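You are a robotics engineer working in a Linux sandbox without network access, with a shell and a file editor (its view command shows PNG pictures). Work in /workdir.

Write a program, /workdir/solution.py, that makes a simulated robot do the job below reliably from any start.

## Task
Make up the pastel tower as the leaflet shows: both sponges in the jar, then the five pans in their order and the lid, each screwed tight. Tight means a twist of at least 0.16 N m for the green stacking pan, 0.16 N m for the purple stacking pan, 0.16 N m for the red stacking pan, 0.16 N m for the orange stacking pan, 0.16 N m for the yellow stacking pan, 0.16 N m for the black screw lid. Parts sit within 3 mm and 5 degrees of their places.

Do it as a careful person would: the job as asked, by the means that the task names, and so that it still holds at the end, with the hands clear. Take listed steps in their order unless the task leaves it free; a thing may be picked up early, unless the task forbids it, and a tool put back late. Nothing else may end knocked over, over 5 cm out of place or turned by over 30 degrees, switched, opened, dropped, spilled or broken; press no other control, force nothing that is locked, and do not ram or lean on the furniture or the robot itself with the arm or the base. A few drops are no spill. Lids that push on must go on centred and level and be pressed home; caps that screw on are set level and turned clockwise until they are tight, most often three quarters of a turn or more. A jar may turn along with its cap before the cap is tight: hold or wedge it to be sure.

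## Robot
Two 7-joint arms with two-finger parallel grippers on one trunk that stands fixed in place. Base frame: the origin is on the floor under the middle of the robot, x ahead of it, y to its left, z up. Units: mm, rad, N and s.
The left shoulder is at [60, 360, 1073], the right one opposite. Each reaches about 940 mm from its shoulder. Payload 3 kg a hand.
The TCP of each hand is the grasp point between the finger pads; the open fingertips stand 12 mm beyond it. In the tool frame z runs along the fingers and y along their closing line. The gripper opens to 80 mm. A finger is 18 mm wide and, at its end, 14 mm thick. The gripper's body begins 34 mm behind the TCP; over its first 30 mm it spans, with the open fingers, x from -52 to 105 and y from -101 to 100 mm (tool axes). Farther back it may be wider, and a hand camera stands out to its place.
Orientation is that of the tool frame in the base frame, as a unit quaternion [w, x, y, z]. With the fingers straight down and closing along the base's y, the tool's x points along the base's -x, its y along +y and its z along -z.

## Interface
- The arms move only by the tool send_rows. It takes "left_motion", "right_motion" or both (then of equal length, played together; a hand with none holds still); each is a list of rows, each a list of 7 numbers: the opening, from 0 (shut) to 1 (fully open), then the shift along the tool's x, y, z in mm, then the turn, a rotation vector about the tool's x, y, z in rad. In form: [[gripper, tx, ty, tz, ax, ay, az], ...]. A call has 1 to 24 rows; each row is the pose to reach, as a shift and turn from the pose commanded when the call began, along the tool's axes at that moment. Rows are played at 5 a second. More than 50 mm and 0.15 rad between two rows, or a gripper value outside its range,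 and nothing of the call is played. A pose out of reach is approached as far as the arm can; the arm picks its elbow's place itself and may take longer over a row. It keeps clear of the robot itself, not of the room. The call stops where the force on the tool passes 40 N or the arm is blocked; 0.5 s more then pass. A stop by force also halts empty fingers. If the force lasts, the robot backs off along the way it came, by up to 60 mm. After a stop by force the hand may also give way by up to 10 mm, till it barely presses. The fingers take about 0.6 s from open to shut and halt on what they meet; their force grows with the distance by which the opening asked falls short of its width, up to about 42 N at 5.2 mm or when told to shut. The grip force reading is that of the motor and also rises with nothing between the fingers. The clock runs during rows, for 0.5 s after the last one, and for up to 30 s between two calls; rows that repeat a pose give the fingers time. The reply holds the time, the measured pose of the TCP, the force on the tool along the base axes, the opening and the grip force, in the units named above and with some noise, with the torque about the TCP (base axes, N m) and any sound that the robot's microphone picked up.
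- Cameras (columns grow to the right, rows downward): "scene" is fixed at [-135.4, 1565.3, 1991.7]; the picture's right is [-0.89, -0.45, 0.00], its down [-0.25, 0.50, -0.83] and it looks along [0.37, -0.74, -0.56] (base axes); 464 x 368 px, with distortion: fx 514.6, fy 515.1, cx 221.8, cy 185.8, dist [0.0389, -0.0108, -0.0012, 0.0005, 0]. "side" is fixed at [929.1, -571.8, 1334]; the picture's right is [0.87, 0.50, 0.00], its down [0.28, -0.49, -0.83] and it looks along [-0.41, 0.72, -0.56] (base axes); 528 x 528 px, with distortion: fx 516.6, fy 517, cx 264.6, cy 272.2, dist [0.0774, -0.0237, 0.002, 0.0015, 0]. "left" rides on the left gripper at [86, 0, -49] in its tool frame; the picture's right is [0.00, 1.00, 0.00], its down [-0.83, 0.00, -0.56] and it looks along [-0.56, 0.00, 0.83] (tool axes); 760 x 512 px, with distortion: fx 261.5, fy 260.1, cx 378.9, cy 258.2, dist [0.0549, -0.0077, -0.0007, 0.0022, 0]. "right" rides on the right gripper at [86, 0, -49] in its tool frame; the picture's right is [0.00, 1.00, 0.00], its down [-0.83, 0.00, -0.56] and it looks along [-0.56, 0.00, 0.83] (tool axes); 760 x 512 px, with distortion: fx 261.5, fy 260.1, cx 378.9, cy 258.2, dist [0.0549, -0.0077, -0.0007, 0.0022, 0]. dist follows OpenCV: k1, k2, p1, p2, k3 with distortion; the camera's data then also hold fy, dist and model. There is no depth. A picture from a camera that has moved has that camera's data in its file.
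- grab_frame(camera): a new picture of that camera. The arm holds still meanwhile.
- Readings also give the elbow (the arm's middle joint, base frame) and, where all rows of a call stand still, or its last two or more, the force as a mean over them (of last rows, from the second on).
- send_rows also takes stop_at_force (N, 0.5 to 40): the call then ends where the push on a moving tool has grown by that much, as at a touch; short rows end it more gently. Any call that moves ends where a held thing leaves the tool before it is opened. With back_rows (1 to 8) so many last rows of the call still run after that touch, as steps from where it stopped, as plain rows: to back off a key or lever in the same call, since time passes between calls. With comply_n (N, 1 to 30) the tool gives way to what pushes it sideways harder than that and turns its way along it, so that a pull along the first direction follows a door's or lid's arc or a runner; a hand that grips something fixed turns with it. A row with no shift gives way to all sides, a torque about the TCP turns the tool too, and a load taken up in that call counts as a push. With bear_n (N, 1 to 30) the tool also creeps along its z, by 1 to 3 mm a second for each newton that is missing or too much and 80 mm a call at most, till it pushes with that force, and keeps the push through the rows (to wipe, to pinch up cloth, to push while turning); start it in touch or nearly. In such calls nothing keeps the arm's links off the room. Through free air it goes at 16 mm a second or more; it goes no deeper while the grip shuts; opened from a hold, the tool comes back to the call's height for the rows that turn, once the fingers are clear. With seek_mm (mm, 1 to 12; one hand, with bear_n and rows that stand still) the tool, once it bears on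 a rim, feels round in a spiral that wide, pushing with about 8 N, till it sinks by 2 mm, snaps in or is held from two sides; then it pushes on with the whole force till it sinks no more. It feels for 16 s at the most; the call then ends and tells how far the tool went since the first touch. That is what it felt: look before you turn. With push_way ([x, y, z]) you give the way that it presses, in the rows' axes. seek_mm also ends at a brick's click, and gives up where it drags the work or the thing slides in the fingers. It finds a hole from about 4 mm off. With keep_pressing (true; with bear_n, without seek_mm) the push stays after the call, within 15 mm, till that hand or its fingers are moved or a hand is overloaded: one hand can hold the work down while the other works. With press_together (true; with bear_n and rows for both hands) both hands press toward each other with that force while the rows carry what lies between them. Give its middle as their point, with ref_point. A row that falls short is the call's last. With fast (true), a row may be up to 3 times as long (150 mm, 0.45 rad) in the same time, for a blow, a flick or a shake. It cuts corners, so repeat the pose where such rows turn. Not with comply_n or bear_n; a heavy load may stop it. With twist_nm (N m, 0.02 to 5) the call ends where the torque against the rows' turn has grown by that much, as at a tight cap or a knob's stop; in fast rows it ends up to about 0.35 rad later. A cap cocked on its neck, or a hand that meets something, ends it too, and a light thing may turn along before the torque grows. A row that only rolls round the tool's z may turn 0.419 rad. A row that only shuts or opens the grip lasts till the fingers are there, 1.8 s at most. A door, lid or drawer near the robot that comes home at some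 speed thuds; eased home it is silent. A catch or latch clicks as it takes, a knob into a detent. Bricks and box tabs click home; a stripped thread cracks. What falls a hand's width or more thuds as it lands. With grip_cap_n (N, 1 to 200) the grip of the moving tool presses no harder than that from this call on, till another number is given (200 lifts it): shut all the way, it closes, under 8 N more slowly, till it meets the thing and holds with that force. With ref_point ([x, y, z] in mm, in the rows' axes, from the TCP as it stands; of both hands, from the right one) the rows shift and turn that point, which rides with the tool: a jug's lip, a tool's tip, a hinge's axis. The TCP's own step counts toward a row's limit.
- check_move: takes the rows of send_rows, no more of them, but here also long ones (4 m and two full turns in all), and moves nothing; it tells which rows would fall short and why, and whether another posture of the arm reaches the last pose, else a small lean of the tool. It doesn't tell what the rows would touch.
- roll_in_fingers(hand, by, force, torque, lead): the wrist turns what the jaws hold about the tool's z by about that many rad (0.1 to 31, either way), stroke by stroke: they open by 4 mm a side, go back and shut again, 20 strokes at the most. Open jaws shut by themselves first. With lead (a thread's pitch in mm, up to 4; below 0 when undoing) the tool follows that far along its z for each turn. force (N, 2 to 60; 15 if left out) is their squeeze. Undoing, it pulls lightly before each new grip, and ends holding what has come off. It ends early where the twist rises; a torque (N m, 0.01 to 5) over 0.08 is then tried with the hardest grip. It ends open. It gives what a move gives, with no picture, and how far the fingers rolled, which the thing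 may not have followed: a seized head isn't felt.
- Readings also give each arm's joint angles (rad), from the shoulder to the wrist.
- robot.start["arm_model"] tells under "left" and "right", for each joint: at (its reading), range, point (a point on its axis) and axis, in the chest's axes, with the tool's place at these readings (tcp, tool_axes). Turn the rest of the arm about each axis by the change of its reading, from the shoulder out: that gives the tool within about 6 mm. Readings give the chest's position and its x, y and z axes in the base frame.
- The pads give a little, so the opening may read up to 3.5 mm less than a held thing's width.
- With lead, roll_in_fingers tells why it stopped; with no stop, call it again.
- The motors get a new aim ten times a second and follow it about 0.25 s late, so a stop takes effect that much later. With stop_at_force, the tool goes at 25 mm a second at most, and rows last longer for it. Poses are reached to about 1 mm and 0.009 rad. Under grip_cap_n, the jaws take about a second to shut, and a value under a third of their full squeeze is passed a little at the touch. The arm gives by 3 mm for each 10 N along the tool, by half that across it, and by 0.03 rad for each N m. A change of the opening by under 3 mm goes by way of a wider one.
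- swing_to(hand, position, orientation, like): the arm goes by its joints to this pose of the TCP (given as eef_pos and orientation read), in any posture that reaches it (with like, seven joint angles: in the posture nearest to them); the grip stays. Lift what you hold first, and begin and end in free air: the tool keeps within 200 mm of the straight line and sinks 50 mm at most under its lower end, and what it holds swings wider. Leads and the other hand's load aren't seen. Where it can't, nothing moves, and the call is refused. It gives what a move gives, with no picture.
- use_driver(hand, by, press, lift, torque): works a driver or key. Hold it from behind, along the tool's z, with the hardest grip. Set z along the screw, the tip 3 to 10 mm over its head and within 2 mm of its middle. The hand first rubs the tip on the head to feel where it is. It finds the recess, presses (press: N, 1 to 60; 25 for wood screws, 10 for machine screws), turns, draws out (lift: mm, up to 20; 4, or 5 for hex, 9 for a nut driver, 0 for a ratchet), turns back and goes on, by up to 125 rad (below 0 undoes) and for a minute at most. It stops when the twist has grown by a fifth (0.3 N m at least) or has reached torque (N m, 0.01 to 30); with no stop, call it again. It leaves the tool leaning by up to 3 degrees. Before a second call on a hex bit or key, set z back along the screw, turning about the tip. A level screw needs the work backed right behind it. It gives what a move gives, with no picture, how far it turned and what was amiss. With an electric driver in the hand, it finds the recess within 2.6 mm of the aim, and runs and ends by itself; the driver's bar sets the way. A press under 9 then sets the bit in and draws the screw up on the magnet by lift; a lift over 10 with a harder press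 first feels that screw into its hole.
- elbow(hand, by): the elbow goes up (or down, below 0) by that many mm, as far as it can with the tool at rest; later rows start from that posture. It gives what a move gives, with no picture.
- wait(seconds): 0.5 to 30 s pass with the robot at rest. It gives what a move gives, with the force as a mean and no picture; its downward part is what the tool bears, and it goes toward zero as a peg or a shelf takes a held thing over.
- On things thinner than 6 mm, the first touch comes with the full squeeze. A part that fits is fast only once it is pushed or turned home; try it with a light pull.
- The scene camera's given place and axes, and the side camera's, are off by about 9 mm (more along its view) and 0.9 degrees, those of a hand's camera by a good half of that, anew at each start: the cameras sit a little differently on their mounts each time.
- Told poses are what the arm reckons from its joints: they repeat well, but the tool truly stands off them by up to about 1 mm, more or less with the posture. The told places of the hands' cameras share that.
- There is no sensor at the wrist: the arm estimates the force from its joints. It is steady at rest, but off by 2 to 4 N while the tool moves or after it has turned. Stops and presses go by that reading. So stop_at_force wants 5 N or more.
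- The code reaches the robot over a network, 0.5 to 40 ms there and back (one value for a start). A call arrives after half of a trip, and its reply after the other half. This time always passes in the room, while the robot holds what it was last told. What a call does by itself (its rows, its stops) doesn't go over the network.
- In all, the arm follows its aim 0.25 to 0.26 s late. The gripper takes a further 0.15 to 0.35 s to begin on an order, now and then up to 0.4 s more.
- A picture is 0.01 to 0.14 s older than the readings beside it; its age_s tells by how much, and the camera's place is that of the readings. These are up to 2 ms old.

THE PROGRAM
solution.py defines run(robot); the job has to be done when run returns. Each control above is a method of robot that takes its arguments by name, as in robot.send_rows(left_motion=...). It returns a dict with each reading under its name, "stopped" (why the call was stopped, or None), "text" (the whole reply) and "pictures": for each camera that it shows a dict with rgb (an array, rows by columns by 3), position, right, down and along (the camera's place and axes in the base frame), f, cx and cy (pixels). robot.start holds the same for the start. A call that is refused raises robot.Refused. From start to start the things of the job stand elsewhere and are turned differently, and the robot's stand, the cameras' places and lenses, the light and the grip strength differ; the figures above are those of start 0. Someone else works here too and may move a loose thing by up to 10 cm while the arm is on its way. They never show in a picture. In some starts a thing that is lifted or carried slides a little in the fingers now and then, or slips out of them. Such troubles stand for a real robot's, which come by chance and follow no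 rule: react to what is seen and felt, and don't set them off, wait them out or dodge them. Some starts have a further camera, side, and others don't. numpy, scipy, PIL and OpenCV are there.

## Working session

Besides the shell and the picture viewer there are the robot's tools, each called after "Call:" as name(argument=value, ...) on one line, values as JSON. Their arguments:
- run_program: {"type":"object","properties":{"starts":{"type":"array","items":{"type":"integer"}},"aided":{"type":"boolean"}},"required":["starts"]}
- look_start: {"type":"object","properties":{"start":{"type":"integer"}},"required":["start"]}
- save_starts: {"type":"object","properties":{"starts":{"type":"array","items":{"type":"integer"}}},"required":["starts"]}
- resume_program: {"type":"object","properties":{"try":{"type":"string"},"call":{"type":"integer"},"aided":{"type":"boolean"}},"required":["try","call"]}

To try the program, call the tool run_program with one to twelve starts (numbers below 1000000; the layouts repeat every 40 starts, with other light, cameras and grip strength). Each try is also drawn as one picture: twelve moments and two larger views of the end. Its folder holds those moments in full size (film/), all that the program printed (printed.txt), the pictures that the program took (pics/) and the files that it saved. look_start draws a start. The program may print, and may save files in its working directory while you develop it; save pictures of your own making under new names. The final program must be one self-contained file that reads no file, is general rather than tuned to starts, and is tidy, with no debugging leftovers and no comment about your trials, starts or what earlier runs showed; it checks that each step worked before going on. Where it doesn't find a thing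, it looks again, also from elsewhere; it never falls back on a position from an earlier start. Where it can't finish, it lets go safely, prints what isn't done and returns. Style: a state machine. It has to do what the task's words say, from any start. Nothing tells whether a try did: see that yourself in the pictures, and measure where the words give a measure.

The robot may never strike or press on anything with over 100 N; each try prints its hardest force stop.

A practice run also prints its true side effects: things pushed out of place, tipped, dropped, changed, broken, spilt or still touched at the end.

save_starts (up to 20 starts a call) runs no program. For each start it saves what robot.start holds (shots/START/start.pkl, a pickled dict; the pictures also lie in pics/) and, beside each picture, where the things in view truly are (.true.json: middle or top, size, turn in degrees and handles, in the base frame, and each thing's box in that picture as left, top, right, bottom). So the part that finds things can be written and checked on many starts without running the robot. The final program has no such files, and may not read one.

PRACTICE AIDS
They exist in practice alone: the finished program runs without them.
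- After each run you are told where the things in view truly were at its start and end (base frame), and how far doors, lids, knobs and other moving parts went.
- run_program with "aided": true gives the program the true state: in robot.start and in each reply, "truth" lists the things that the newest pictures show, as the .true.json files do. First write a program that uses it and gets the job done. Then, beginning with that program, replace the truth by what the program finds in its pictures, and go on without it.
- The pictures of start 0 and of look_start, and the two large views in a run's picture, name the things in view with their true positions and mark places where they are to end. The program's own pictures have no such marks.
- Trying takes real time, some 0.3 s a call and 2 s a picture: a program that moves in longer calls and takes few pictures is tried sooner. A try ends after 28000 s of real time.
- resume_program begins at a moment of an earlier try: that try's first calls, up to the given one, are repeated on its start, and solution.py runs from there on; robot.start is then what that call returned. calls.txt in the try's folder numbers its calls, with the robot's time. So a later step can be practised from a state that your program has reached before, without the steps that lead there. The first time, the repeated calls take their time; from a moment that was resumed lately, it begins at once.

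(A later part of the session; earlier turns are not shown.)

```bash
cd /workdir; cat src/d_room.py
```

```text
# ---------------------------------------------------------------- the table and what is on it

class Lie(Enum):
    UPRIGHT = "on its foot"
    INVERTED = "upside down"
    FLAT = "on one face or the other"
    ASKEW = "leaning, on its edge or perched on the tower"


@dataclass(eq=False)
class Part:
    """A thing of the job: a loose part, or the tower, whose kind is that of its top."""
    kind: Kind
    place: np.ndarray
    foot_z: float = TABLE_Z  # the height of what it rests on
    lie: Lie = Lie.UPRIGHT
    axis: tuple = (0.0, 0.0, 1.0)
    raised: float = 0.0      # by how much its middle is higher than if it lay flat

    @property
    def top(self):
        return at(self.place, self.foot_z + self.kind.height + 2 * self.raised)

    def distance(self, points, swell=0.0):
        """Signed distance of points from the upright cylinder that the part fills."""
        out, above = gap(points, self.place) - self.kind.radius - swell, points[..., 2] - self.top[2]
        return np.hypot(np.maximum(out, 0), np.maximum(above, 0)) + np.minimum(np.maximum(out, above), 0)


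class Table:
    """Where the table is bare, and how far any point is from the other things that stand on it."""
    STEP = 4.0
    LEVELS = 76
    CLUTTER_HEIGHT = 66.0
    BOARD_SLOPE = 2.6

    def __init__(self, views, parts):
        places = grid(*AREA, self.STEP)
        shades = []
        for view in views:
            (lightness, _), (tint, seen) = (view.sample(image, lifted(places, TABLE_Z + 1))
                                            for image in view.shades[:2])
            shades.append(np.ma.array(np.dstack([lightness, tint]), mask=np.dstack([~seen] * 3)))
        shade = np.ma.median(np.ma.stack(shades), axis=0).filled(1.0)
        lightness, colourful = shade[..., 0], np.linalg.norm(shade[..., 1:], axis=-1)
        near_part = np.min([gap(places, part.place) - part.kind.radius - 0.7 * part.kind.height
                            for part in parts], 0)
        edges = ndimage.gaussian_gradient_magnitude(lightness, 0.8) > 0.045
        plain = (lightness + 2 * colourful < 0.3) & (lightness > -0.55) & (colourful < 0.065) & ~edges
        regions, _ = ndimage.label(ndimage.binary_opening(plain | (near_part < 2), iterations=2))
        bare = regions == np.argmax(np.bincount(regions[near_part < 30])[1:]) + 1
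        specks, count = ndimage.label(~bare)
        bare |= np.isin(specks, np.flatnonzero(np.bincount(specks.ravel(), minlength=count) < 45))
        self.margin = ndimage.distance_transform_edt(np.pad(bare, 1), self.STEP)[1:-1, 1:-1]

        front, right = (np.argmax(bare.sum(axis) > 15) + 4 for axis in (1, 0))
        things = ~bare
        things[:front], things[:, :right] = False, False
        things = ndimage.binary_opening(things, iterations=2)
        pale = ndimage.binary_opening(things & (colourful < 0.08) & (lightness > 0.05), iterations=3)
        boards = np.zeros(pale.shape, np.uint8)
        for outline in cv2.findContours(np.uint8(pale), cv2.RETR_EXTERNAL, cv2.CHAIN_APPROX_SIMPLE)[0]:
            if cv2.contourArea(outline) > 400:
                cv2.fillConvexPoly(boards, cv2.convexHull(outline), 1)
        boards = np.maximum.accumulate(ndimage.binary_dilation(boards, iterations=6), axis=0) & things
        heights = np.where(boards, np.cumsum(boards, axis=0) * self.STEP * self.BOARD_SLOPE,
                           things * self.CLUTTER_HEIGHT)
        solid = np.arange(self.LEVELS) * self.STEP < heights[..., None]
        self.room = (ndimage.distance_transform_edt(~solid, self.STEP)
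                     - ndimage.distance_transform_edt(solid, self.STEP)).astype(np.float32)

    def look_up(self, values, points):
        cells = (points - at(AREA[0], TABLE_Z)[:values.ndim]) / self.STEP
        return ndimage.map_coordinates(values, np.moveaxis(cells, -1, 0), order=1, mode="nearest")

    def bare_around(self, places):
        """The radius of bare table, parts aside, round each place."""
        return self.look_up(self.margin, places)

    def distance(self, points):
        return self.look_up(self.room, points)


def gather(views, kind, z, low=AREA[0], high=AREA[1], spread=22.0):
    """Sightings of a kind in several views, grouped by place, the surest group first."""
    groups = []
    for sighting in (s for view in views for s in view.search(kind, low, high, z)):
        group = next((g for g in groups if gap(g[0].top, sighting.top) < spread), None)
        if group is None:
            groups.append([sighting])
        elif group[-1].view is not sighting.view:
            group.append(sighting)
    return sorted(groups, key=lambda group: -sum(s.support ** 4 for s in group))


def middle_of(group):
    weights = [np.linalg.norm(s.top - s.view.eye) ** -4.0 for s in group]
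    return np.average([s.top[:2] for s in group], 0, weights)


def shows_colour(kind, points, rays, middles, axes):
    """For each pose of a part, whether each line of sight meets it where it has its own colour."""
    offsets = points - middles[:, None]
    along, slope = np.einsum("pnk,pk->pn", offsets, axes), axes @ rays.T
    a, b = 1 - slope ** 2, np.einsum("pnk,nk->pn", offsets, rays) - along * slope
    c = np.einsum("pnk,pnk->pn", offsets, offsets) - along ** 2

    def within(radius, level):
        way = (level - kind.height / 2 - along) / slope
        return c + way * (2 * b + way * a) < radius ** 2

    with np.errstate(all="ignore"):
        wall = kind.height / 2 + along - slope * (b + np.sqrt(b * b - a * (c - kind.radius ** 2))) / a
        if kind not in PANS:
            return (wall > 0) & (wall < kind.height) | within(kind.radius, 0) | within(kind.radius, kind.height)
        shoulder = kind.height - NECK
        ledge = within(kind.radius, shoulder) & ~within(NECK_RADIUS, shoulder) & ~within(NECK_RADIUS, kind.height)
        face = np.where(slope < 0, within(PASTEL_RADIUS, kind.height) | ledge,
                        within(NECK_RADIUS, 0) & within(NECK_RADIUS, NECK))
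        return face | (wall > NECK) & (wall < shoulder)


def fit_pose(views, kind, guess, tower):
    """Finds how a part lies near a guessed middle, by the patch of its colour in each view.

    Gives the overlap of the patches with those that the pose would show, the middle and the axis.
    """
    points, rays, colours = [], [], []
    for view in views:
        across = np.linalg.svd((guess - view.eye)[None])[2][1:]
        plane = grid([-42] * 2, [42] * 2, 3.5).reshape(-1, 2)
        plane = guess + plane[gap(plane, [0, 0]) < kind.radius + 14] @ across
        ray = (plane - view.eye) / np.linalg.norm(plane - view.eye, axis=1, keepdims=True)
        colour, seen = (values[0] for values in view.sample(view.patch(kind), plane[None]))
        seen &= tower.distance(plane - np.arange(25, 180, 6.0)[:, None, None] * ray).min(0) > 1
        points, rays, colours = [*points, plane[seen]], [*rays, ray[seen]], [*colours, colour[seen]]
    points, rays, colours = (np.concatenate(values, dtype=np.float32) for values in (points, rays, colours))
    chance = np.random.default_rng(0)
    poses = np.tile([[*guess, 0, 0, 1], [*guess, 0, 0, -1]], (12, 1))
    for spread in np.geomspace(1.0, 0.04, 14):
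        young = np.repeat(poses, 9, axis=0)
        young += spread * chance.normal(size=young.shape) * [8, 8, 8, 0.8, 0.8, 0.8]
        young[::9, 3:] *= -1
        poses = np.vstack([poses, young], dtype=np.float32)
        poses[:, 3:] /= np.linalg.norm(poses[:, 3:], axis=1, keepdims=True)
        shown = shows_colour(kind, points, rays, poses[:, :3], poses[:, 3:])
        shared = shown @ colours
        overlaps = shared / np.maximum(shown.sum(1) + colours.sum() - shared, 100)
        poses = poses[np.argsort(-overlaps)[:24]]
    return overlaps.max(), *poses[0].astype(float).reshape(2, 3)


def find_fallen(views, kind, table, tower):
    """The parts of a kind, however they lie on the table or on the tower, the surest first."""
    places = grid(*AREA, 6.0)
    on_tower = gap(places, tower.place) < 24
    middles = np.dstack([places, np.where(on_tower, tower.top[2] + 6, TABLE_Z + 14)])
    colours, seen = np.array([view.sample(view.patch(kind), middles) for view in views]).swapaxes(0, 1)
    shares = ndimage.uniform_filter((colours * seen).sum(0) / np.maximum(seen.sum(0), 2), 5)
    shares *= (table.bare_around(places) > 4) | on_tower
    fits = []
    for _ in range(4):
        peak = np.unravel_index(np.argmax(shares), shares.shape)
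        if shares[peak] < 0.2:
            break
        shares[(gap(places, places[peak]) < 40) & (on_tower == on_tower[peak])] = 0
        fits.append(fit_pose(views, kind, middles[peak], tower))
    parts = []
    for overlap, middle, axis in sorted(fits, key=lambda fit: -fit[0]):
        perched = gap(middle, tower.place) < 29 and middle[2] > tower.top[2]
        if overlap < 0.5 or not perched and (middle[2] > TABLE_Z + 55 or gap(middle, tower.place) < 25):
            continue
        if all(gap(middle, part.place) > 25 for part in parts):
            foot_z = tower.top[2] - 2 if perched else TABLE_Z
            raised = middle[2] - foot_z - kind.height / 2
            if perched or raised > 4:
                parts.append(Part(kind, middle[:2], foot_z, Lie.ASKEW, tuple(axis), raised))
            else:
                parts.append(Part(kind, middle[:2], lie=Lie.UPRIGHT if kind is SPONGE else Lie.FLAT))
    return parts
```

```bash
cd /workdir; sed -n 1,330p src/e_job.py
```

```text
# ---------------------------------------------------------------- the job

@dataclass
class Grasp:
    """A way to take a part, and the room that the arm has there."""
    arm: Arm
    part: Part
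    yaw: float
    tilt: float
    room: float = 0.0

    @property
    def opening(self):
        return 2 * self.part.kind.radius + 14

    @property
    def height(self):
        """Of the TCP over the part's foot; the lowest corner of the fingertips is a little above that."""
        spare = 3.0 if self.tilt else {SPONGE: 7.0, JAR: 10.0}.get(self.part.kind, 3.0)
        return spare + TIP * np.cos(self.tilt) + 9 * abs(np.sin(self.tilt))

    @property
    def position(self):
        return at(self.part.place, self.part.foot_z + self.height)


@dataclass
class Load:
    """A part in the hand."""
    part: Part
    height: float         # of the TCP over the part's foot
    edge: float = np.nan  # where its edge was seen when it was taken
    misses: int = 0       # how often it has met the tower and been lifted off again


class Job:
    """The state machine. Each state does one step, checks it and names the next state."""

    ORDER = (SPONGE, SPONGE, *PANS, LID)
    # Poses for looking over the table, for the left hand: x, y, z, yaw, tilt and opening.
    LOOKOUTS = ((520, 240, 1090, 0.0, 0.35, 0), (640, 200, 1090, 0.5, 0.5, 80),
                (540, 20, 1060, -0.5, 0.3, 80), (500, 330, 1040, -0.2, 0.25, 80))
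    PARTS_AREA = (np.array([330.0, -520.0]), np.array([980.0, 520.0]))
    SWING_Z = TABLE_Z + 190
    MEETING = np.array([520.0, 0.0, TABLE_Z + 240])
    MAX_STATES = 260
    MAX_SETBACKS = 16

    def __init__(self, robot):
        self.arms = [Arm(robot, name) for name in ("left", "right")]
        self.arm = None         # the arm at work; the other one is parked
        self.table = None
        self.stack = []         # the jar and the parts on it
        self.loose = []
        self.done = 0           # how many parts of ORDER are in place, and tight if they screw on
        self.tower_sited = False
        self.grasp = None
        self.load = None
        self.setbacks = 0

    def run(self):
        state = self.survey
        for _ in range(self.MAX_STATES):
            try:
                state = state()
            except Setback as setback:
                print(f"Setback in {state.__name__}: {setback}")
                self.setbacks += 1
                state = self.recover if self.setbacks < self.MAX_SETBACKS else None
            if state is None:
                break
        self.finish()

    @property
    def tower(self):
        return self.stack[-1]

    @property
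    def top_is_loose(self):
        return len(self.stack) > max(self.done - 1, 1)

    @property
    def still_wanted(self):
        return self.ORDER[self.done + self.top_is_loose:]

    # -------- planning

    def room_at(self, points, but=(), berth=0.0):
        """The least distance of each set of points from the things on the table."""
        distance = self.table.distance(points)
        for part in (part for part in [self.tower, *self.loose] if part not in but):
            distance = np.minimum(distance, part.distance(points, berth * (part is self.tower)))
        return distance.min(-1)

    def hand_room(self, positions, yaw, tilt, opening, but=(), berth=0.0, load=None):
        """The room round the hand, and round what it carries, at each of some positions."""
        fingers, body = (points @ attitude(yaw, tilt).T for points in hand_points(opening))
        points = np.concatenate([fingers, body] if load is None else [fingers, body, load])
        positions = np.asarray(positions)
        return np.minimum(self.room_at(positions[..., None, :] + points, but, berth),
                          positions[..., 2] + body[:, 2].min() - TABLE_Z)

    def grasp_room(self, grasp, but=()):
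        pose, but = (grasp.position, grasp.yaw, grasp.tilt), (grasp.part, *but)
        return min(self.hand_room(*pose, grasp.opening, but), self.room_at(grasp.arm.forearm(*pose), but) - 65)

    def plan_grasp(self, part, but=()):
        """The grasp with room enough that is the most upright and the handiest for screwing."""
        ranked = []
        for arm in (arm for arm in self.arms if arm.side * part.place[1] > -220):
            handy = max(self.seat_yaws(arm)[0], 0.0) if part.kind in (*PANS, LID) else 0.0
            for yaw in np.arange(*arm.yaw_range(part.place), 0.15):
                for tilt in (0.0, -0.2, 0.2, 0.4, 0.52, 0.62):
                    grasp = Grasp(arm, part, yaw, tilt)
                    spare = arm.spare_reach(grasp.position, yaw, tilt)
                    if spare > 5:
                        grasp.room = self.grasp_room(grasp, but)
                        ranked.append((min(grasp.room, 14) + 0.1 * min(spare, 30) - 0.6 * abs(yaw - handy)
                                       - (13 + 10 * abs(tilt) if tilt else 0)
                                       + 0.01 * min(arm.side * part.place[1], 0), grasp))
        if not ranked:
            raise Setback(f"the {part.kind.name} is out of reach")
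        return max(ranked, key=lambda pair: pair[0])[1]

    def seat_yaws(self, arm):
        """The yaws over the tower from which the wrist can screw on by half a turn."""
        least, most = arm.yaw_range(self.tower.place)
        return least + 3.2, most

    def site_fitness(self, places):
        """By how much each place is fit for the tower: both hands can turn freely over it."""
        foot = lifted(places, TABLE_Z)[..., None, :]
        return np.min([self.table.distance(foot + lifted(115 * ring(16), 78)).min(-1),
                       self.table.bare_around(places) - 50,
                       *[arm.spare_reach(lifted(places, TABLE_Z + 45)) - 15 for arm in self.arms],
                       *[0.3 * (gap(places, arm.shoulder) - 500) for arm in self.arms],
                       190 - np.abs(places[..., 1]),
                       *[gap(places, part.place) - part.kind.radius - 40 for part in self.loose]], 0)

    def plan_site(self):
        """The fit place that is farthest from the parts that are taken once the tower is tall."""
        places = np.vstack([self.tower.place, grid(*AREA, 10.0).reshape(-1, 2)])
        late = [gap(places, part.place) for part in self.loose if part.kind is not SPONGE]
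        apart = np.min([np.full(len(places), 150.0), *late], 0)
        fitness = self.site_fitness(places)
        merit = apart + 5 * np.minimum(fitness - 8, 0) + np.minimum(fitness, 25)
        merit += 0.1 * np.minimum(self.table.bare_around(places), 130) - 0.03 * gap(places, places[0])
        merit[0] += 12
        return places[np.argmax(merit)]

    def plan_spot(self):
        """Where to put the held part down so that it can be taken with an upright hand."""
        arm, part = self.arm, self.load.part
        places = grid(*AREA, 15.0).reshape(-1, 2)
        places = places[(self.table.bare_around(places) > 50) & (arm.side * places[:, 1] > -120)
                        & (arm.spare_reach(lifted(places, TABLE_Z + 15)) > 25)]
        positions = lifted(places, TABLE_Z + self.load.height)
        room = self.hand_room(positions, arm.yaw, arm.tilt, arm.width + 14, (part,))
        apart = np.min([gap(places, other.place) - (60 if other is self.tower else 0)
                        for other in [self.tower, *self.loose] if other is not part], 0)
        merit = 3 * np.minimum(room, 12) + np.minimum(apart, 95) - 0.05 * gap(places, arm.position)
        merit += 0.5 * np.minimum(self.table.bare_around(places), 90)
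        merit -= 100 * (arm.spare_reach(positions, arm.yaw, arm.tilt) < 10)
        return places[np.argmax(merit)]

    # -------- moving about

    def use(self, arm):
        """Parks the other arm, if it is out, and takes this one."""
        if self.arm not in (None, arm):
            self.park(self.arm)
        self.arm = arm

    def swing(self, arm, position, yaw=0.0, tilt=0.0):
        """Rises to where a swing is clear of all that stands on the table, and swings."""
        if arm.position[2] < self.SWING_Z - 3:
            arm.move(at(arm.position, self.SWING_Z))
        arm.swing(at(position, max(position[2], self.SWING_Z)), yaw, tilt)

    def park(self, arm):
        self.swing(arm, np.array([400.0, 450.0 * arm.side, 1030.0]))

    def go_over(self, position, yaw, tilt=0.0, opening=FULL_OPENING):
        """Takes the empty hand to a pose, over all that stands on the table."""
        arm, way = self.arm, []
        if abs(yaw - arm.yaw) > 1.7 or arm.position[2] > self.SWING_Z + 50:
            self.swing(arm, position, yaw, tilt)
        elif gap(arm.position, position) > 12 or abs(yaw - arm.yaw) + abs(tilt - arm.tilt) > 0.2:
            high = max(self.tower.top[2] + 32, TABLE_Z + 95) + 25 * max(abs(tilt), abs(arm.tilt))
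            if arm.position[2] < high - 3:
                arm.move(at(arm.position, high))
            way = [(at(position, high), yaw, tilt)] * 2 if position[2] < high else []
        arm.opening = opening
        arm.follow([*way, (position, yaw, tilt)], hold=2)

    def carry(self, position, yaw):
        """Carries the held part to a position, no higher than the things on the way call for."""
        arm, load = self.arm, self.load
        start, start_yaw = arm.position, arm.yaw
        underside = lifted(load.part.kind.radius * ring(12), -load.height)
        heights = np.arange(max(start[2], TABLE_Z + load.height + 25), TABLE_Z + 260, 6.0)
        shares = np.linspace(0, 1, 2 + int(max(gap(start, position) / 20, abs(yaw - start_yaw) / 0.2)))
        way = [(start + share * (position - start), start_yaw + share * (yaw - start_yaw))
               for share in shares]
        needed = []
        for place, turned in way:
            room = self.hand_room([at(place, z) for z in heights], turned, arm.tilt, arm.width,
                                  (load.part,), 15.0, underside)
            needed.append(heights[np.argmax(room >= min(9.0, room.max() - 1))])
        cruise = np.maximum.accumulate(np.append(needed[1:], needed[-1]).clip(needed[0]))
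        poses = [(at(place, z), turned, arm.tilt) for (place, turned), z in zip(way, cruise)]
        last = poses[-1:] * int(position[2] < cruise[-1]) + [(position, yaw, arm.tilt)]
        arm.follow(poses[:1] * 2 + poses[1:] + last, step=30.0, hold=2)
        self.check_hold()

    def check_hold(self):
        kind = self.load.part.kind
        if abs(self.arm.width - 2 * kind.radius + 1) > 5:
            raise Setback(f"the {kind.name} is not in the hand")

    def let_go(self):
        self.load = None
        self.arm.grip(min(self.arm.width + 12, FULL_OPENING))
        self.arm.rise(45)

    # -------- looking about

    def lookouts(self, arm):
        """Pictures of the table from above."""
        self.use(arm)
        views = []
        for x, y, z, yaw, tilt, opening in self.LOOKOUTS:
            pose = np.array([x, arm.side * y, z], float), arm.side * yaw, tilt
            if not views:
                self.swing(arm, *pose)
            arm.opening = opening
            arm.move(*pose, hold=3)
            views.append(arm.look())
        return views

    def groups_of(self, views, kind, spread=22.0):
        """The sightings of each part of a kind that stands on the table."""
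        count = 1 if kind is JAR else self.still_wanted.count(kind)
        groups = gather(views, kind, TABLE_Z + kind.height, *self.PARTS_AREA, spread) if count else []
        if self.table:
            groups = [group for group in groups if self.table.bare_around(middle_of(group)[None])[0] > 4
                      and gap(middle_of(group), self.tower.place) > 35]
        return groups[:count]

    def locate(self, view, part):
        """Corrects a part's place from a near view, also if it has been moved. Tells if it was seen."""
        sighting = view.measure(part.kind, part.top, 7.0)
        if sighting.support < (0.4 if part.kind is LID else 0.65):
            others = [other for other in [self.tower, *self.loose] if other is not part]
            found = view.search(part.kind, part.place - 125, part.place + 125, part.top[2])
            sighting = next((s for s in found if all(gap(s.top, other.place) > 25 for other in others)), None)
        if sighting:
            part.place = sighting.top[:2]
        return sighting is not None

    def locate_neighbours(self, view, but):
        for part in self.loose:
            if part is not but and gap(part.place, self.arm.position) < 200:
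                self.locate(view, part)

    def held_edge(self, view):
        """Where the held part's edge on the camera's side seems to be; NaN if it is not seen."""
        arm, kind = self.arm, self.load.part.kind
        sighting = view.measure(kind, arm.position + [0, 0, kind.height - self.load.height], 4.0)
        edge = (sighting.top - arm.position) @ arm.axes[:, 0] + sighting.swell
        return edge if sighting.support > 0.3 else np.nan

    def sits_as_taken(self, view):
        return abs(self.held_edge(view) - self.load.edge) < 2.0

    def centre_on_tower(self, yaw, opening):
        """Finds the tower's top exactly from above it, with the empty hand."""
        for _ in range(3):
            before = self.tower.place
            self.go_over(self.tower.top + [0, 0, 56], yaw, opening=opening)
            if not self.locate(self.arm.look(), self.tower):
                break
            if gap(self.tower.place, before) < 12:
                return
        raise Setback("the tower is not where it was")

    # -------- states

    def survey(self):
        """Finds the parts, the table and the rough mounts of the cameras."""
        self.park(self.arms[1])
        self.arm, views = None, []
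        for arm in self.arms:
            own = self.lookouts(arm)
            samples = [view.sample(view.rgb, lifted(grid([560, -220], [800, 220], 8.0), TABLE_Z))
                       for view in own]
            arm.camera.table_colour = np.median(np.vstack([rgb[seen] for rgb, seen in samples]), 0)
            arm.camera.calibrate([group for kind in KINDS for group in self.groups_of(own, kind, 40.0)])
            views += own
        parts = [Part(kind, middle_of(group)) for kind in KINDS for group in self.groups_of(views, kind)]
        if not parts or parts[0].kind is not JAR:
            raise Setback("the jar is not to be seen")
        self.stack, self.loose, self.table = parts[:1], parts[1:], Table(views, parts)
        return self.calibrate

    def calibrate(self):
        """Looks at a pan from close by and from three sides, to learn each camera's mount exactly."""
        for arm in (arm for arm in self.arms[::-1] if not arm.camera.exact):
            self.use(arm)
            target = max([part for part in self.loose if part.kind in PANS] or [self.tower],
                         key=lambda part: min(self.table.bare_around(part.place[None])[0], 130)
                         + 2 * min(arm.spare_reach(part.top) - 30, 0)
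                         + min(arm.side * part.place[1] + 60, 0))
            beyond_reach = max(15 - arm.spare_reach(target.top), 0)
            place = target.place + np.sign(arm.shoulder[:2] - target.place) * beyond_reach
            views = []
            for swing, height in ((-1.5, 62), (0.0, 100), (1.5, 62)):
                self.go_over(at(place, target.top[2] + height), arm.bearing(place) + swing)
                views.append(arm.look())
            groups = []
            for part in [self.tower, *self.loose]:
                near = [view for view in views if np.linalg.norm(part.top - view.eye) < 330]
                found = gather(near, part.kind, part.top[2], part.place - 110, part.place + 110, 15.0)
                groups += [[s for s in group if s.support > 0.85] for group in found[:1]]
            if not any(len(group) == 3 for group in groups) and self.setbacks < 3:
                raise Setback("no part was seen from all three sides")
            arm.camera.calibrate(groups)
            arm.camera.exact = True
            for group in (group for group in groups if group and group[0].kind is target.kind):
                self.locate(group[-1].view, target)
```

```bash
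cd /workdir; sed -n 330,640p src/e_job.py
```

```text
                self.locate(group[-1].view, target)
        return self.choose

    def choose(self):
        """Decides what is to be taken next, and how."""
        if self.top_is_loose:
            return self.tighten
        if not self.still_wanted:
            return None
        wanted = self.still_wanted[0]
        perched = [part for part in self.loose if part.foot_z > TABLE_Z]
        far = [part for part in self.loose if not self.done
               and max(arm.spare_reach(at(part.place, TABLE_Z + 15)) for arm in self.arms) < 5]
        if perched or far:
            self.grasp = self.plan_grasp((perched + far)[0])
            return self.pick
        if not self.tower_sited or self.site_fitness(self.tower.place[None])[0] < -12:
            self.tower_sited = gap(self.plan_site(), self.tower.place) < 1
            if not self.tower_sited:
                self.grasp = self.plan_grasp(self.tower)
                return self.pick
        grasps = [self.plan_grasp(part) for part in self.loose if part.kind is wanted]
        if not grasps and wanted is SPONGE:
            return self.count_sponges
        if not grasps:
            raise Setback(f"the {wanted.name} is not to be seen")
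        self.grasp = max(grasps, key=lambda grasp: grasp.room - 10 * abs(grasp.tilt))
        hemmed_in = self.grasp.room < min(4, self.plan_grasp(self.grasp.part, (self.tower,)).room - 1)
        if hemmed_in and gap(self.plan_site(), self.tower.place) > 1:
            self.grasp = self.plan_grasp(self.tower)
        return self.pick

    def pick(self):
        """Looks at the part from just above, takes it and notes how it sits in the fingers."""
        grasp, part = self.grasp, self.grasp.part
        self.use(grasp.arm)
        arm, planned_place = self.arm, part.place
        self.go_over(grasp.position + [0, 0, 48], grasp.yaw, grasp.tilt)
        view = arm.look()
        if not self.locate(view, part):
            raise Setback(f"the {part.kind.name} is not where it was")
        self.locate_neighbours(view, part)
        if gap(part.place, planned_place) > 7 or self.grasp_room(grasp) < min(grasp.room - 4, 4):
            return self.choose
        arm.opening = grasp.opening
        arm.settle(at(part.place, part.top[2] + TIP + 8), grasp.yaw)
        if arm.feel_down(grasp.position[2], force=10.0, step=4.0, hold=2):
            raise Setback(f"the fingers met something beside the {part.kind.name}")
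        self.load = Load(part, arm.position[2] - (TABLE_Z if part is self.tower else part.foot_z))
        arm.grip(0.0, 10.0 if part.kind is SPONGE else 200.0)
        self.check_hold()
        if part is self.tower or grasp.tilt:
            return self.put_down
        if part.foot_z > TABLE_Z:
            self.load.misses = 1
        else:
            self.load.edge = self.held_edge(arm.look())
        return self.bring

    def put_down(self):
        """Sets the held part, or the tower, on a free place of the table."""
        arm, part = self.arm, self.load.part
        z = TABLE_Z + self.load.height
        for _ in range(3):
            place = self.plan_site() if part is self.tower else self.plan_spot()
            self.carry(at(place, z + 25), np.clip(arm.yaw, *arm.yaw_range(place)))
            room = self.hand_room(at(place, z), arm.yaw, arm.tilt, arm.width + 12, (part,))
            self.locate_neighbours(arm.look(), part)
            if self.hand_room(at(place, z), arm.yaw, arm.tilt, arm.width + 12, (part,)) > min(room - 4, 3):
                break
        arm.feel_down(z - 3)
        part.place = arm.position[:2]
        if part is self.tower:
            self.tower_sited = True
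        else:
            part.foot_z = TABLE_Z
        self.let_go()
        return self.choose

    def turn_over(self):
        """Passes a part that is upside down to the other hand, which takes it by its other face."""
        giver, part = self.arm, self.load.part
        taker = self.arms[giver is self.arms[0]]
        height = Grasp(taker, part, 0.0, 0.0).height
        apart = np.array([0.0, 70.0 * giver.side, 0.0])
        self.swing(giver, self.MEETING + apart, giver.side * np.pi / 2, np.pi / 2)
        self.check_hold()
        taker.grip(FULL_OPENING)
        taker.swing(self.MEETING - apart, taker.side * np.pi / 2, np.pi / 2, taker.side * np.pi / 2)
        try:
            giver.advance(70.0)
            meeting = giver.position + giver.axes[:, 2] * (self.load.height + height - part.kind.height)
            way = taker.axes.T @ (meeting - taker.position)
            taker.play([[*way[:2], way[2] * min(share, 1), 0, 0, 0] for share in np.arange(14) / 11],
                       stop_at_force=12.0)
            taker.grip(0.0, 15.0)
            if abs(taker.width - 2 * part.kind.radius) < 5:
                giver.grip(FULL_OPENING)
                taker.grip(0.0)
                self.arm, self.load = taker, Load(part, height)
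        finally:
            idle = giver if self.arm is taker else taker
            idle.grip(FULL_OPENING)
            idle.advance(-100.0)
            self.park(idle)
            self.swing(self.arm, self.MEETING + [0, 100 * self.arm.side, 0])
        return self.put_down

    def bring(self):
        """Carries the part over the tower and lines it up with the tower's top."""
        arm, tower, load = self.arm, self.tower, self.load
        kind, before = load.part.kind, tower.place
        yaw = np.clip(arm.yaw, *(arm.yaw_range(tower.place) if kind is SPONGE else self.seat_yaws(arm)))
        self.carry(at(tower.place, tower.top[2] + load.height + 52), yaw)
        view = arm.look()
        if not self.locate(view, tower):
            if load.misses and kind is not SPONGE:
                return self.lower_tower
            raise Setback("the tower is not where it was")
        if not self.sits_as_taken(view):
            print(f"The {kind.name} does not sit true in the fingers; it is taken afresh.")
            return self.put_down
        if load.misses > 4:
            return self.put_down
        if gap(tower.place, before) > 8:
            return self.bring if self.site_fitness(tower.place[None])[0] >= -12 else self.put_down
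        aside = 1.5 * ring(3)[load.misses % 3] * (load.misses > 1)
        arm.settle(at(tower.place + aside, tower.top[2] + load.height + 4), yaw)
        return self.drop_sponge if kind is SPONGE else self.seat

    def drop_sponge(self):
        """Lowers the sponge into the jar's mouth and lets it go there."""
        if self.arm.feel_down(self.tower.top[2] + TIP + 2, force=7.0, hold=1):
            return self.try_again()
        self.loose.remove(self.load.part)
        self.let_go()
        return self.count_sponges

    def try_again(self):
        self.load.misses += 1
        self.arm.rise(15)
        return self.bring

    def count_sponges(self):
        """Feels with shut fingers how high the jar is filled, and pats a sponge down that lies askew."""
        arm = self.arm
        self.centre_on_tower(np.clip(arm.yaw, *arm.yaw_range(self.tower.place)), 0.0)
        for aside, force in [((0, 0), 6.0), *((3.5 * way, 14.0) for way in ring(4))]:
            arm.settle(self.tower.top + at(aside, TIP + 10))
            touched = arm.feel_down(TABLE_Z + JAR_FLOOR + SPONGE.height + TIP - 5, force)
            fill = touched * (arm.position[2] - TIP - TABLE_Z - JAR_FLOOR) / SPONGE.height
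            flat = abs(fill - round(fill)) < 0.22 and fill < 2.5
            arm.move(at(arm.position, self.tower.top[2] + TIP + 10), step=20.0)
            if flat:
                break
        arm.rise(30)
        if not flat or round(fill) <= self.done:
            raise Setback("the sponge does not lie flat in the jar")
        self.done = round(fill)
        return self.choose

    def seat(self):
        """Sets the part on the neck, checks by its height that it does not ride on the rim,
        and runs it down its thread as far as the wrist turns."""
        arm = self.arm
        expected = self.tower.top[2] - NECK + THREAD_PITCH + self.load.height
        unloaded = arm.push
        if not arm.feel_down(expected - 8):
            return self.try_again()
        too_high = arm.position[2] > expected + 1.8
        if too_high and self.sits_as_taken(arm.look()):
            return self.try_again()
        self.hand_over_to_tower()
        if not too_high:
            arm.press(SEAT_PRESS, unloaded)
            arm.twist(arm.yaw - arm.yaw_range(self.tower.place)[0], THREAD_PITCH)
            arm.sink(-0.3 * SEAT_PRESS, (0.5, 1))
        self.let_go()
        return self.tighten

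    def lower_tower(self):
        """Sets down a tower that came up with the held part, whose thread had caught after all."""
        arm = self.arm
        touched = arm.feel_down(self.tower.top[2] - NECK + self.load.height - 8, step=3.0)
        if not touched:
            raise Setback("the tower is not where it was")
        self.hand_over_to_tower()
        self.let_go()
        return self.tighten

    def hand_over_to_tower(self):
        part, self.load = self.load.part, None
        self.loose.remove(part)
        self.stack.append(Part(part.kind, self.arm.position[:2], self.tower.top[2] - NECK))

    def drive(self):
        """Presses on the tower's top with the fingertips and turns it by a full stroke of the wrist.

        Gives the top's heights on the way, over the height that it has when all is screwed home.
        """
        arm, tower = self.arm, self.tower
        least, most = arm.yaw_range(tower.place)
        self.centre_on_tower(most - 0.05, 40.0)
        arm.settle(tower.top + [0, 0, TIP + 9])
        unloaded = arm.push
        if not arm.feel_down(tower.top[2] + TIP - 5):
            raise Setback("the fingertips did not meet the tower")
        heights = []
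        for _ in range(4):
            arm.press(DRIVE_PRESS, unloaded)
            heights.append(arm.position[2])
            arm.twist((most - least - 0.1) / 4)
        heights.append(arm.position[2])
        arm.sink(-0.5 * DRIVE_PRESS, (0.3, 0.6, 0.9, 1, 1))
        arm.rise(25)
        return np.array(heights) - TIP - tower.top[2]

    def tighten(self):
        """Turns the top on until it sinks no more and the whole tower turns along.

        The press makes the table hold the jar, so the twist that then passes through each joint
        is the table's holding torque. A loose joint anywhere shows as sinking; under the lid the
        tower has to stand a whole stroke without any.
        """
        for _ in range(4):
            heights = self.drive()
            still = heights[2] - heights[4] < 0.5 and (self.tower.kind is not LID or np.ptp(heights) < 0.9)
            if still:
                break
        if heights[4] > 2.0:
            part = self.stack.pop()
            self.tower.place, part.foot_z = part.place, part.foot_z + heights[4]
            self.loose.append(part)
            raise Setback(f"the {part.kind.name} has not caught its thread")
        if not still:
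            raise Setback(f"the {self.tower.kind.name} is not tight yet")
        self.centre_on_tower(self.arm.yaw, 40.0)
        self.done += 1
        return self.choose

    def recover(self):
        """Frees the hand, and then looks for everything again."""
        arm = self.arm
        if self.table is None:
            return self.survey
        if arm.opening == 0 and arm.width > 25 and not self.load:
            self.let_go()
        arm.rise(10)
        if self.load and arm.width > 25:
            self.put_down()
        self.load = None
        return self.search

    def search(self):
        """Looks over the table, with one hand and if need be with the other, for all that is left."""
        views = []
        for arm in sorted(self.arms, key=lambda arm: arm is not self.arm):
            views += self.lookouts(arm)
            towers = gather(views, self.tower.kind, self.tower.top[2], *self.PARTS_AREA)
            if towers:
                self.tower.place = middle_of(towers[0])
            perched = self.perched_part(views)
            self.loose = perched + [Part(kind, middle_of(group)) for kind in KINDS[1:]
                                    if kind not in [part.kind for part in perched]
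                                    for group in self.groups_of(views, kind)]
            if (towers or perched) and len(self.loose) == len(self.still_wanted):
                break
        return self.calibrate

    def perched_part(self, views):
        """The next pan or the lid, in a list, if it has fallen on the tower."""
        kind, tower = (*self.still_wanted, None)[0], self.tower
        if kind in (None, SPONGE):
            return []
        foot_z = tower.top[2] - 1
        groups = gather(views, kind, foot_z + kind.height, tower.place - 28, tower.place + 28, 10.0)
        return [Part(kind, middle_of(group), foot_z) for group in groups[:1] if len(group) > 1]

    def finish(self):
        """Leaves the hands empty and clear, and says what is left undone."""
        for step in (self.recover, lambda: self.park(self.arm)) if self.arm else ():
            try:
                step()
            except Setback as setback:
                print(f"The hand could not be withdrawn: {setback}")
        left = [kind.name for kind in self.ORDER[self.done:]]
        print(f"Not done: {', '.join(left)}." if left else "The tower is made up.")


def run(robot):
    Job(robot).run()
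```

```bash
cd /workdir; cat dev/harness.py; cat dev/fall.py; cat dev/x_odd.py; cat dev/show.py; cat dev/joints.py
```

```text
# ======== development harness (never part of the final file)
import time as _time, pickle as _pickle, functools as _ft
np.set_printoptions(precision=1, suppress=True, linewidth=220)
_T0=_time.time(); _N=[0]; _LAST={}; _JOB=[None]; _STATE=['']; _TRUTH={}
_KN={'sponge jar':'jar','round tinting sponge':'sponge','black screw lid':'lid',**{k.name.split()[0]+' stacking pan':k.name for k in PANS}}
_LOG=open('log.txt','w')
import builtins as _b
def _log(*a): _b.print(*a,file=_LOG,flush=True)
class _Budget(BaseException): pass
class _Proxy:
    def __init__(s,r): s._r=r; s.start=r.start; s.Refused=r.Refused
    def __getattr__(s,n):
        f=getattr(s._r,n)
        def g(**k):
            _N[0]+=1
            if _N[0]>1300 or _time.time()-_T0>2700: raise _Budget()
            rep=f(**k); _LAST.update(rep)
            h='left' if 'left_motion' in k or k.get('hand')=='left' else 'right'
            if n=='grab_frame':
                T=[(_KN[t['name']],t) for t in rep.get('truth') or [] if t['name'] in _KN]
                _TRUTH['now']=T
                if _SAVE: _pickle.dump(dict(pic=rep['pictures'][k['camera']],truth=rep.get('truth'),read={a:b for a,b in _LAST.items() if a not in('pictures','truth','text')},mount={a.name:a.camera.mount for a in _JOB[0].arms},colour={a.name:a.camera.table_colour for a in _JOB[0].arms}),open(f'{_N[0]:04d}_{_STATE[0]}.pkl','wb'))
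                p=np.array(_LAST[k['camera']+'_eef_pos'])
                _log(f'  {_N[0]} look',' | '.join(f"{a[:3]} {t['centre']} y{t['yaw']:.0f} t{t['tilt']}" for a,t in T if gap(t['centre'],p)<40))
            elif h+'_eef_pos' in rep:
                R=Rotation.from_quat(np.roll(rep[h+'_orientation'],-1)).as_matrix()
                x=[l for l in rep['text'].split('\n') if not l.startswith(('left_','right_','chest','time_s','right joints','left joints','stopped in','stops so far','hardest press'))]
                _log(f"  {_N[0]} {h[0]} t{rep['time_s']:.1f} n{len(k.get(h+'_motion',[]))} {np.array(rep[h+'_eef_pos'])} y{np.degrees(np.arctan2(-R[0,1],R[1,1])):.0f} F{np.array(rep.get(h+'_mean force',rep[h+'_ft_force']))} Tz{rep[h+'_ft_torque'][2]} w{rep[h+'_gripper_width']} g{rep[h+'_grasp_force']} q{np.array(rep[h+'_joint angles'])[[0,1,2,6]]}",(rep['stopped'] or '').replace('the force on the tool changed by as much as was asked','touch').split(';')[0][:130],str(x)[:200] if x else '')
            return rep
        return g
def _wrap(name):
    f=getattr(Job,name)
    @_ft.wraps(f)
    def g(self,*a,**k):
        _STATE[0]=name; gr=self.grasp
        _log(f'== {name} done={self.done} rt={_time.time()-_T0:.0f}', f'{gr.arm.name} {gr.part.kind.name} {gr.part.place} yaw{np.degrees(gr.yaw):.0f} tilt{gr.tilt} room{gr.room:.1f}' if gr and name=='pick' else '')
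        try: return f(self,*a,**k)
        except Setback as e: _log('!! SETBACK',e); raise
    setattr(Job,name,g)
for _n in _STATES:
    if hasattr(Job,_n): _wrap(_n)
_d=Job.drive
def _drive(self):
    h=_d(self); _log('     heights',np.round(h,2).tolist()); return h
Job.drive=_drive
_p=print
def print(*a): _log('PRINT',*a); _p(*[str(x)[:90] for x in a])
_m=View.measure
def _measure(self,kind,guess,leeway=5.0):
    s=_m(self,kind,guess,leeway)
    if leeway!=6.0 and _JOB[0].arm and gap(guess,_JOB[0].arm.position)<30: _log(f'     fit {kind.name} {s.top[0]:.2f} {s.top[1]:.2f} {s.top[2]:.1f} swell {s.swell:.2f} sup {s.support:.2f}')
    return s
View.measure=_measure
def run(robot):
    job=Job(_Proxy(robot)); _JOB[0]=job
    _pre(job)
    try: job.run()
    except _Budget: print('BUDGET')
    except Exception:
        import traceback; _log(traceback.format_exc()); print('CRASH see log')
    print('calls',_N[0],'real',round(_time.time()-_T0))
import glob,time
exec(open('dev/show.py').read())
def survey_table(d):
    fs=sorted(glob.glob(d+'/0*.pkl')); last=pickle.load(open(fs[-1],'rb'))
    def ld(f):
        v=load(f); h='left' if np.allclose(v.tcp,pickle.load(open(f,'rb'))['read']['left_eef_pos']) else 'right'
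        v.camera.mount=last['mount'][h]; v.camera.table_colour=last['colour'][h]; return v
    vs=[ld(f) for f in fs[:8]]
    parts=[Part(k,np.array(t['centre'][:2])) for v in vs for k,t in v.truth]
    return Table(vs,parts),vs,ld
_f=fit_pose; FITS=[]
def fit_pose(*a):
    r=_f(*a); FITS.append(r); return r
def test(views,table,kinds,top=JAR,n=0):
    T={(k.name,tuple(t['centre'])):t for v in views for k,t in v.truth}
    jar=[t for (k,_),t in T.items() if k=='jar'][0]
    tower=Part(top,np.array(jar['centre'][:2]),TABLE_Z+(28.3+14*(n-1) if n else 0))
    for k in kinds:
        FITS.clear(); t0=time.time(); ps=find_fallen(views,k,table,tower)
        out=[]
        for p in ps:
            tr=min([t for (kk,_),t in T.items() if kk==k.name],key=lambda t:gap(t['centre'],p.place))
            ov,mid,ax=min(FITS,key=lambda f:gap(f[1],p.place))
            out.append(f"{p.lie.name} ov{ov:.2f} err{np.round(mid-tr['centre'],1)} tilt{np.degrees(np.arccos(ax[2])):.0f}/{tr['tilt']}")
        print(f'  {k.name[:6]:7}{time.time()-t0:.1f}s',[round(float(f[0]),2) for f in FITS],' ; '.join(out))
if __name__=='__main__':
    table,vs,ld=survey_table('runs/021_start18'); odd=[ld(f) for f in sorted(glob.glob('runs/021_start18/*odd.pkl'))]
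    for sub in (odd,odd[:4],odd[4:]): print('odd',len(sub)); test(sub,table,KINDS[1:])
    table,vs,ld=survey_table('runs/020_start2'); odd=[ld(f) for f in sorted(glob.glob('runs/020_start2/032?_search.pkl'))]
    print('perched'); test(odd,table,[PANS[3],PANS[4],LID],PANS[2],3)
def _pre(job):
    def take(kind,tilt=None):
        part=next(p for p in job.loose if p.kind is kind)
        for _ in range(3):
            job.grasp=job.plan_grasp(part); job.pick()
            if job.load: break
        return part
    def script():
        job.survey(); job.calibrate()
        # fingertip geometry
        part=next(p for p in job.loose if p.kind is PANS[1]); g=job.plan_grasp(part); job.use(g.arm); arm=job.arm
        job.go_over(part.top+[0,0,56],g.yaw); job.locate(arm.look(),part)
        for op in (0,20,28,34,40,44,48):
            arm.opening=op; arm.settle(part.top+[0,0,TIP+6]); u=arm.push; arm.feel_down(part.top[2]+TIP-8); z0=arm.position[2]; arm.press(25,u)
            _log('TIPTEST',op,round(z0-TIP-part.top[2],2),round(arm.position[2]-TIP-part.top[2],2),arm.width,arm.read('grasp_force'))
            arm.sink(-12,(.5,1)); arm.rise(8)
        arm.rise(40)
        for kind in (PANS[1],LID):
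            take(kind); _log('== TURN'); job.turn_over(); job.put_down()
        # on edge
        part=take(PANS[2]); arm=job.arm
        spot=job.plan_spot(); job.swing(arm,at(spot,930),arm.side*0.0+np.pi*(1 if arm.side<0 else -1),0.0) if False else None
        job.swing(arm,at([480,-40*0+arm.side*60],930),arm.side*np.pi/2,np.pi/2)
        arm.feel_down(TABLE_Z+60,force=8,step=10); job.load=None; arm.grip(80); arm.advance(-40); arm.rise(120); job.park(arm)
        job.loose.remove(part)
        for kind,off in ((PANS[3],[0,37]),(PANS[4],[-11,-4])):
            part=take(kind); arm=job.arm
            job.carry(at(job.tower.place+off,job.tower.top[2]+job.load.height+8),arm.yaw); job.let_go(); job.loose.remove(part)
        _STATE[0]='odd'
        for arm in job.arms: job.lookouts(arm)
    job.run=script
import sys,pickle,numpy as np,cv2
sys.path.insert(0,'/workdir/dev')
src=''.join(open('/workdir/src/'+f).read() for f in ('a_head.py','b_vision.py','c_arm.py','d_room.py'))
exec(src)
KN={'sponge jar':JAR,'round tinting sponge':SPONGE,'black screw lid':LID,**{k.name.split()[0]+' stacking pan':k for k in PANS}}
def load(f):
    d=pickle.load(open(f,'rb')); r=d['read']; eye=np.array(d['pic']['position'])
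    h=min(('left','right'),key=lambda h:np.linalg.norm(eye-r[h+'_eef_pos']))
    c=Camera(); c.mount=d['mount'][h]; c.table_colour=d['colour'][h]
    R=Rotation.from_quat(np.roll(r[h+'_orientation'],-1)).as_matrix()
    v=View(d['pic'],c,np.array(r[h+'_eef_pos']),R,r[h+'_gripper_width']); v.truth=[(KN[t['name']],t) for t in d['truth'] or [] if t['name'] in KN]; v.tcp=np.array(r[h+'_eef_pos']); v.R=R
    return v
def draw(v,s,scale=3,half=110):
    im=cv2.resize(v.picture['rgb'],None,fx=scale,fy=scale,interpolation=cv2.INTER_CUBIC)
    for p in v.project(v.edge_points(s.kind,s.top,[0]*len(s.kind.circles))[0]): cv2.circle(im,tuple(int((x+.5)*scale) for x in p),1,(255,0,255),-1)
    c=np.clip(v.project(s.top),half,[760-half,512-half]).astype(int)
    return im[(c[1]-half)*scale:(c[1]+half)*scale,(c[0]-half)*scale:(c[0]+half)*scale]
import pickle,glob,sys,numpy as np
N=['sponge jar','green stacking pan','purple stacking pan','red stacking pan','orange stacking pan','yellow stacking pan','black screw lid']
w=lambda a:(a+180)%360-180
for d in sys.argv[1:]:
    fs=sorted(glob.glob(d+'/0*.pkl')); seq=[]
    for f in fs:
        t=pickle.load(open(f,'rb'))['truth'] or []
        seq.append((f.split('/')[-1],{x['name']:x for x in t}))
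    print(d)
    for lo,hi in zip(N,N[1:]):
        r0=None; out=[]
        for f,T in seq:
            if lo in T and hi in T and np.hypot(*np.subtract(T[lo]['centre'],T[hi]['centre'])[:2])<8:
                rel=T[hi]['yaw']-T[lo]['yaw']; dz=T[hi]['centre'][2]-T[lo]['centre'][2]
                if dz>40: r0=rel; out=[]
                elif r0 is not None: out.append(f'{w(rel-r0):.0f}')
        print('  ',hi[:6],' '.join(out))
```

```bash
cd /workdir; grep -n "SETBACK" runs/020_start14/log.txt; n=$(grep -n "SETBACK" runs/020_start14/log.txt | grep -i "force" | head -1 | cut -d: -f1); sed -n "$((n-28)),$((n+3))p" runs/020_start14/log.txt | cut -c1-190
```

```text
149:!! SETBACK the green pan is not where it was
189:!! SETBACK stopped in row 12 (right hand): the held thing left the tool; the commanded pose is now the measured one
266:!! SETBACK stopped in row 10 (right hand): the force on the tool passed its limit at 40 N (the readings are from after the stop); the commanded pose is now the measured one
  180 r t321.2 n11 [ 671.2 -100.7  784.8] y128 F[-0.4 -0.5  1.5] Tz0.05 w55.0 g20.5 q[ 0.4  0.8  0.1 -1.8] stopped in row 8 (right hand): touch 
  181 r t323.2 n7 [ 671.2 -100.7  784.7] y128 F[ 0.2 -0.2  6.8] Tz0.08 w55.0 g20.7 q[ 0.4  0.8  0.1 -1.8]  
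  182 r t325.1 n7 [ 671.1 -100.7  784.7] y128 F[ 0.1 -0.2  7. ] Tz0.08 w55.0 g21.0 q[ 0.4  0.8  0.1 -1.8]  
  183 r t328.4 n14 [ 671.9 -100.8  784.3] y23 F[-1.6  0.1 10.6] Tz0.51 w55.0 g20.6 q[ 0.7  0.8 -0.3 -0.2]  
  184 r t331.7 n14 [ 672.  -101.   783.8] y-83 F[-3.8  0.  11.6] Tz0.94 w55.0 g20.9 q[ 0.9  0.9 -0.6  1.5]  
  185 r t332.6 n2 [ 671.2 -101.   783.6] y-83 F[-3.2 -0.3  6.1] Tz0.95 w55.0 g20.9 q[ 0.9  0.9 -0.6  1.5]  
  186 r t334.0 n2 [ 671.1 -100.8  782.7] y-83 F[-3.5 -0.4  4.5] Tz0.98 w67.0 g0.1 q[ 0.9  0.9 -0.6  1.5]  
  187 r t334.9 n2 [ 670.8 -101.1  828.1] y-83 F[-3.   1.4  3. ] Tz1.01 w67.0 g0.1 q[ 1.   0.8 -0.7  1.5]  
== tighten done=2 rt=424 
  188 r t336.0 n3 [ 671.  -101.2  930.1] y-83 F[-4.6  0.5  3.7] Tz0.99 w67.0 g0.0 q[ 1.   0.6 -0.8  1.5]  
  189 r t343.2 n0 [ 671.  -100.6  929.9] y-145 F[0.  1.3 0.4] Tz-0.16 w67.0 g0.1 q[ 0.3  0.5  0.1 -3.3]  
  190 r t344.6 n4 [ 671.5 -101.   844.1] y-145 F[-0.6  0.5  1.1] Tz-0.09 w40.0 g0.1 q[ 0.3  0.6  0.1 -3.3]  
  191 look jar [671.0, -101.0, 757.0] y-9 t0 | spo [671.0, -101.0, 751.0] y-159 t0 | spo [671.0, -101.0, 765.0] y54 t0 | gre [671.0, -101.0, 779.0] y-122 t0
     fit green pan 669.99 -102.11 788.0 swell 0.32 sup 1.00
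  192 r t346.0 n4 [ 670.8 -102.1  808.9] y-145 F[-0.8  0.7  0.7] Tz-0.12 w40.0 g0.1 q[ 0.3  0.7  0.1 -3.3]  
  193 r t347.1 n3 [ 669.3 -101.6  809.1] y-145 F[-0.1  0.2  1. ] Tz-0.12 w40.0 g0.0 q[ 0.3  0.7  0.1 -3.3]  
  194 r t348.2 n3 [ 669.6 -102.8  808.9] y-145 F[-1.1  0.6  1.6] Tz-0.16 w40.0 g0.0 q[ 0.3  0.7  0.1 -3.3]  
  195 r t350.7 n10 [ 670.5 -102.4  800.6] y-145 F[0.8 0.1 1.5] Tz0.14 w40.0 g0.0 q[ 0.3  0.7  0.1 -3.3] stopped in row 10 (right hand): touch 
  196 r t352.7 n7 [ 670.7 -102.1  800.2] y-145 F[-1.4 -1.3 16.3] Tz0.18 w40.0 g0.1 q[ 0.3  0.7  0.1 -3.3]  
  197 r t354.6 n7 [ 671.  -101.9  800.2] y-145 F[-1.9 -2.4 28.6] Tz0.15 w40.0 g0.4 q[ 0.3  0.7  0.1 -3.3]  
  198 r t356.5 n7 [ 671.2 -101.7  800.1] y-145 F[-1.3 -2.6 31.5] Tz0.14 w40.0 g0.3 q[ 0.3  0.7  0.1 -3.3]  
  199 r t358.4 n7 [ 671.4 -101.5  800.1] y-145 F[-0.4 -2.3 31. ] Tz0.12 w40.0 g0.6 q[ 0.3  0.7  0.1 -3.3]  
  200 r t360.3 n7 [ 671.7 -101.5  799.9] y-145 F[-1.7 -1.7 32.8] Tz0.12 w40.0 g0.4 q[ 0.3  0.7  0.1 -3.3]  
  201 r t362.9 n10 [671.5 -99.9 799.5] y141 F[ 1.   1.8 31. ] Tz0.03 w40.0 g0.1 q[ 0.6  0.7 -0.2 -2.2]  
  202 r t364.8 n7 [ 671.6 -100.2  799.5] y142 F[-0.5  1.5 33.2] Tz0.07 w40.0 g0.4 q[ 0.6  0.7 -0.2 -2.2]  
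  203 r t367.3 n10 [ 672.5 -100.2  799.2] y68 F[ 3.7  3.4 31. ] Tz0.33 w40.0 g0.4 q[ 0.8  0.8 -0.4 -1.1]  
  204 r t369.2 n7 [ 672.2 -100.3  799.2] y68 F[ 1.7  1.6 33.8] Tz0.31 w40.0 g0.2 q[ 0.8  0.8 -0.4 -1.1]  
  205 r t372.1 n10 [ 673.1 -102.7  799.8] y-6 F[-3.2 -0.6  6.9] Tz0.74 w40.0 g0.1 q[ 1.   0.9 -0.6  0.1] stopped in row 10 (right hand): the force on the tool passed its limit at 40 N (the r
!! SETBACK stopped in row 10 (right hand): the force on the tool passed its limit at 40 N (the readings are from after the stop); the commanded pose is now the measured one
PRINT Setback in tighten: stopped in row 10 (right hand): the force on the tool passed its limit at 40 N (the readings are from after the stop); the commanded pose is now the measured one
== recover done=2 rt=461 
  206 r t373.0 n1 [ 673.2 -102.8  808.7] y-6 F[-1.7 -0.8  1.4] Tz0.78 w40.0 g0.1 q[ 1.   0.8 -0.6  0.1]  
```

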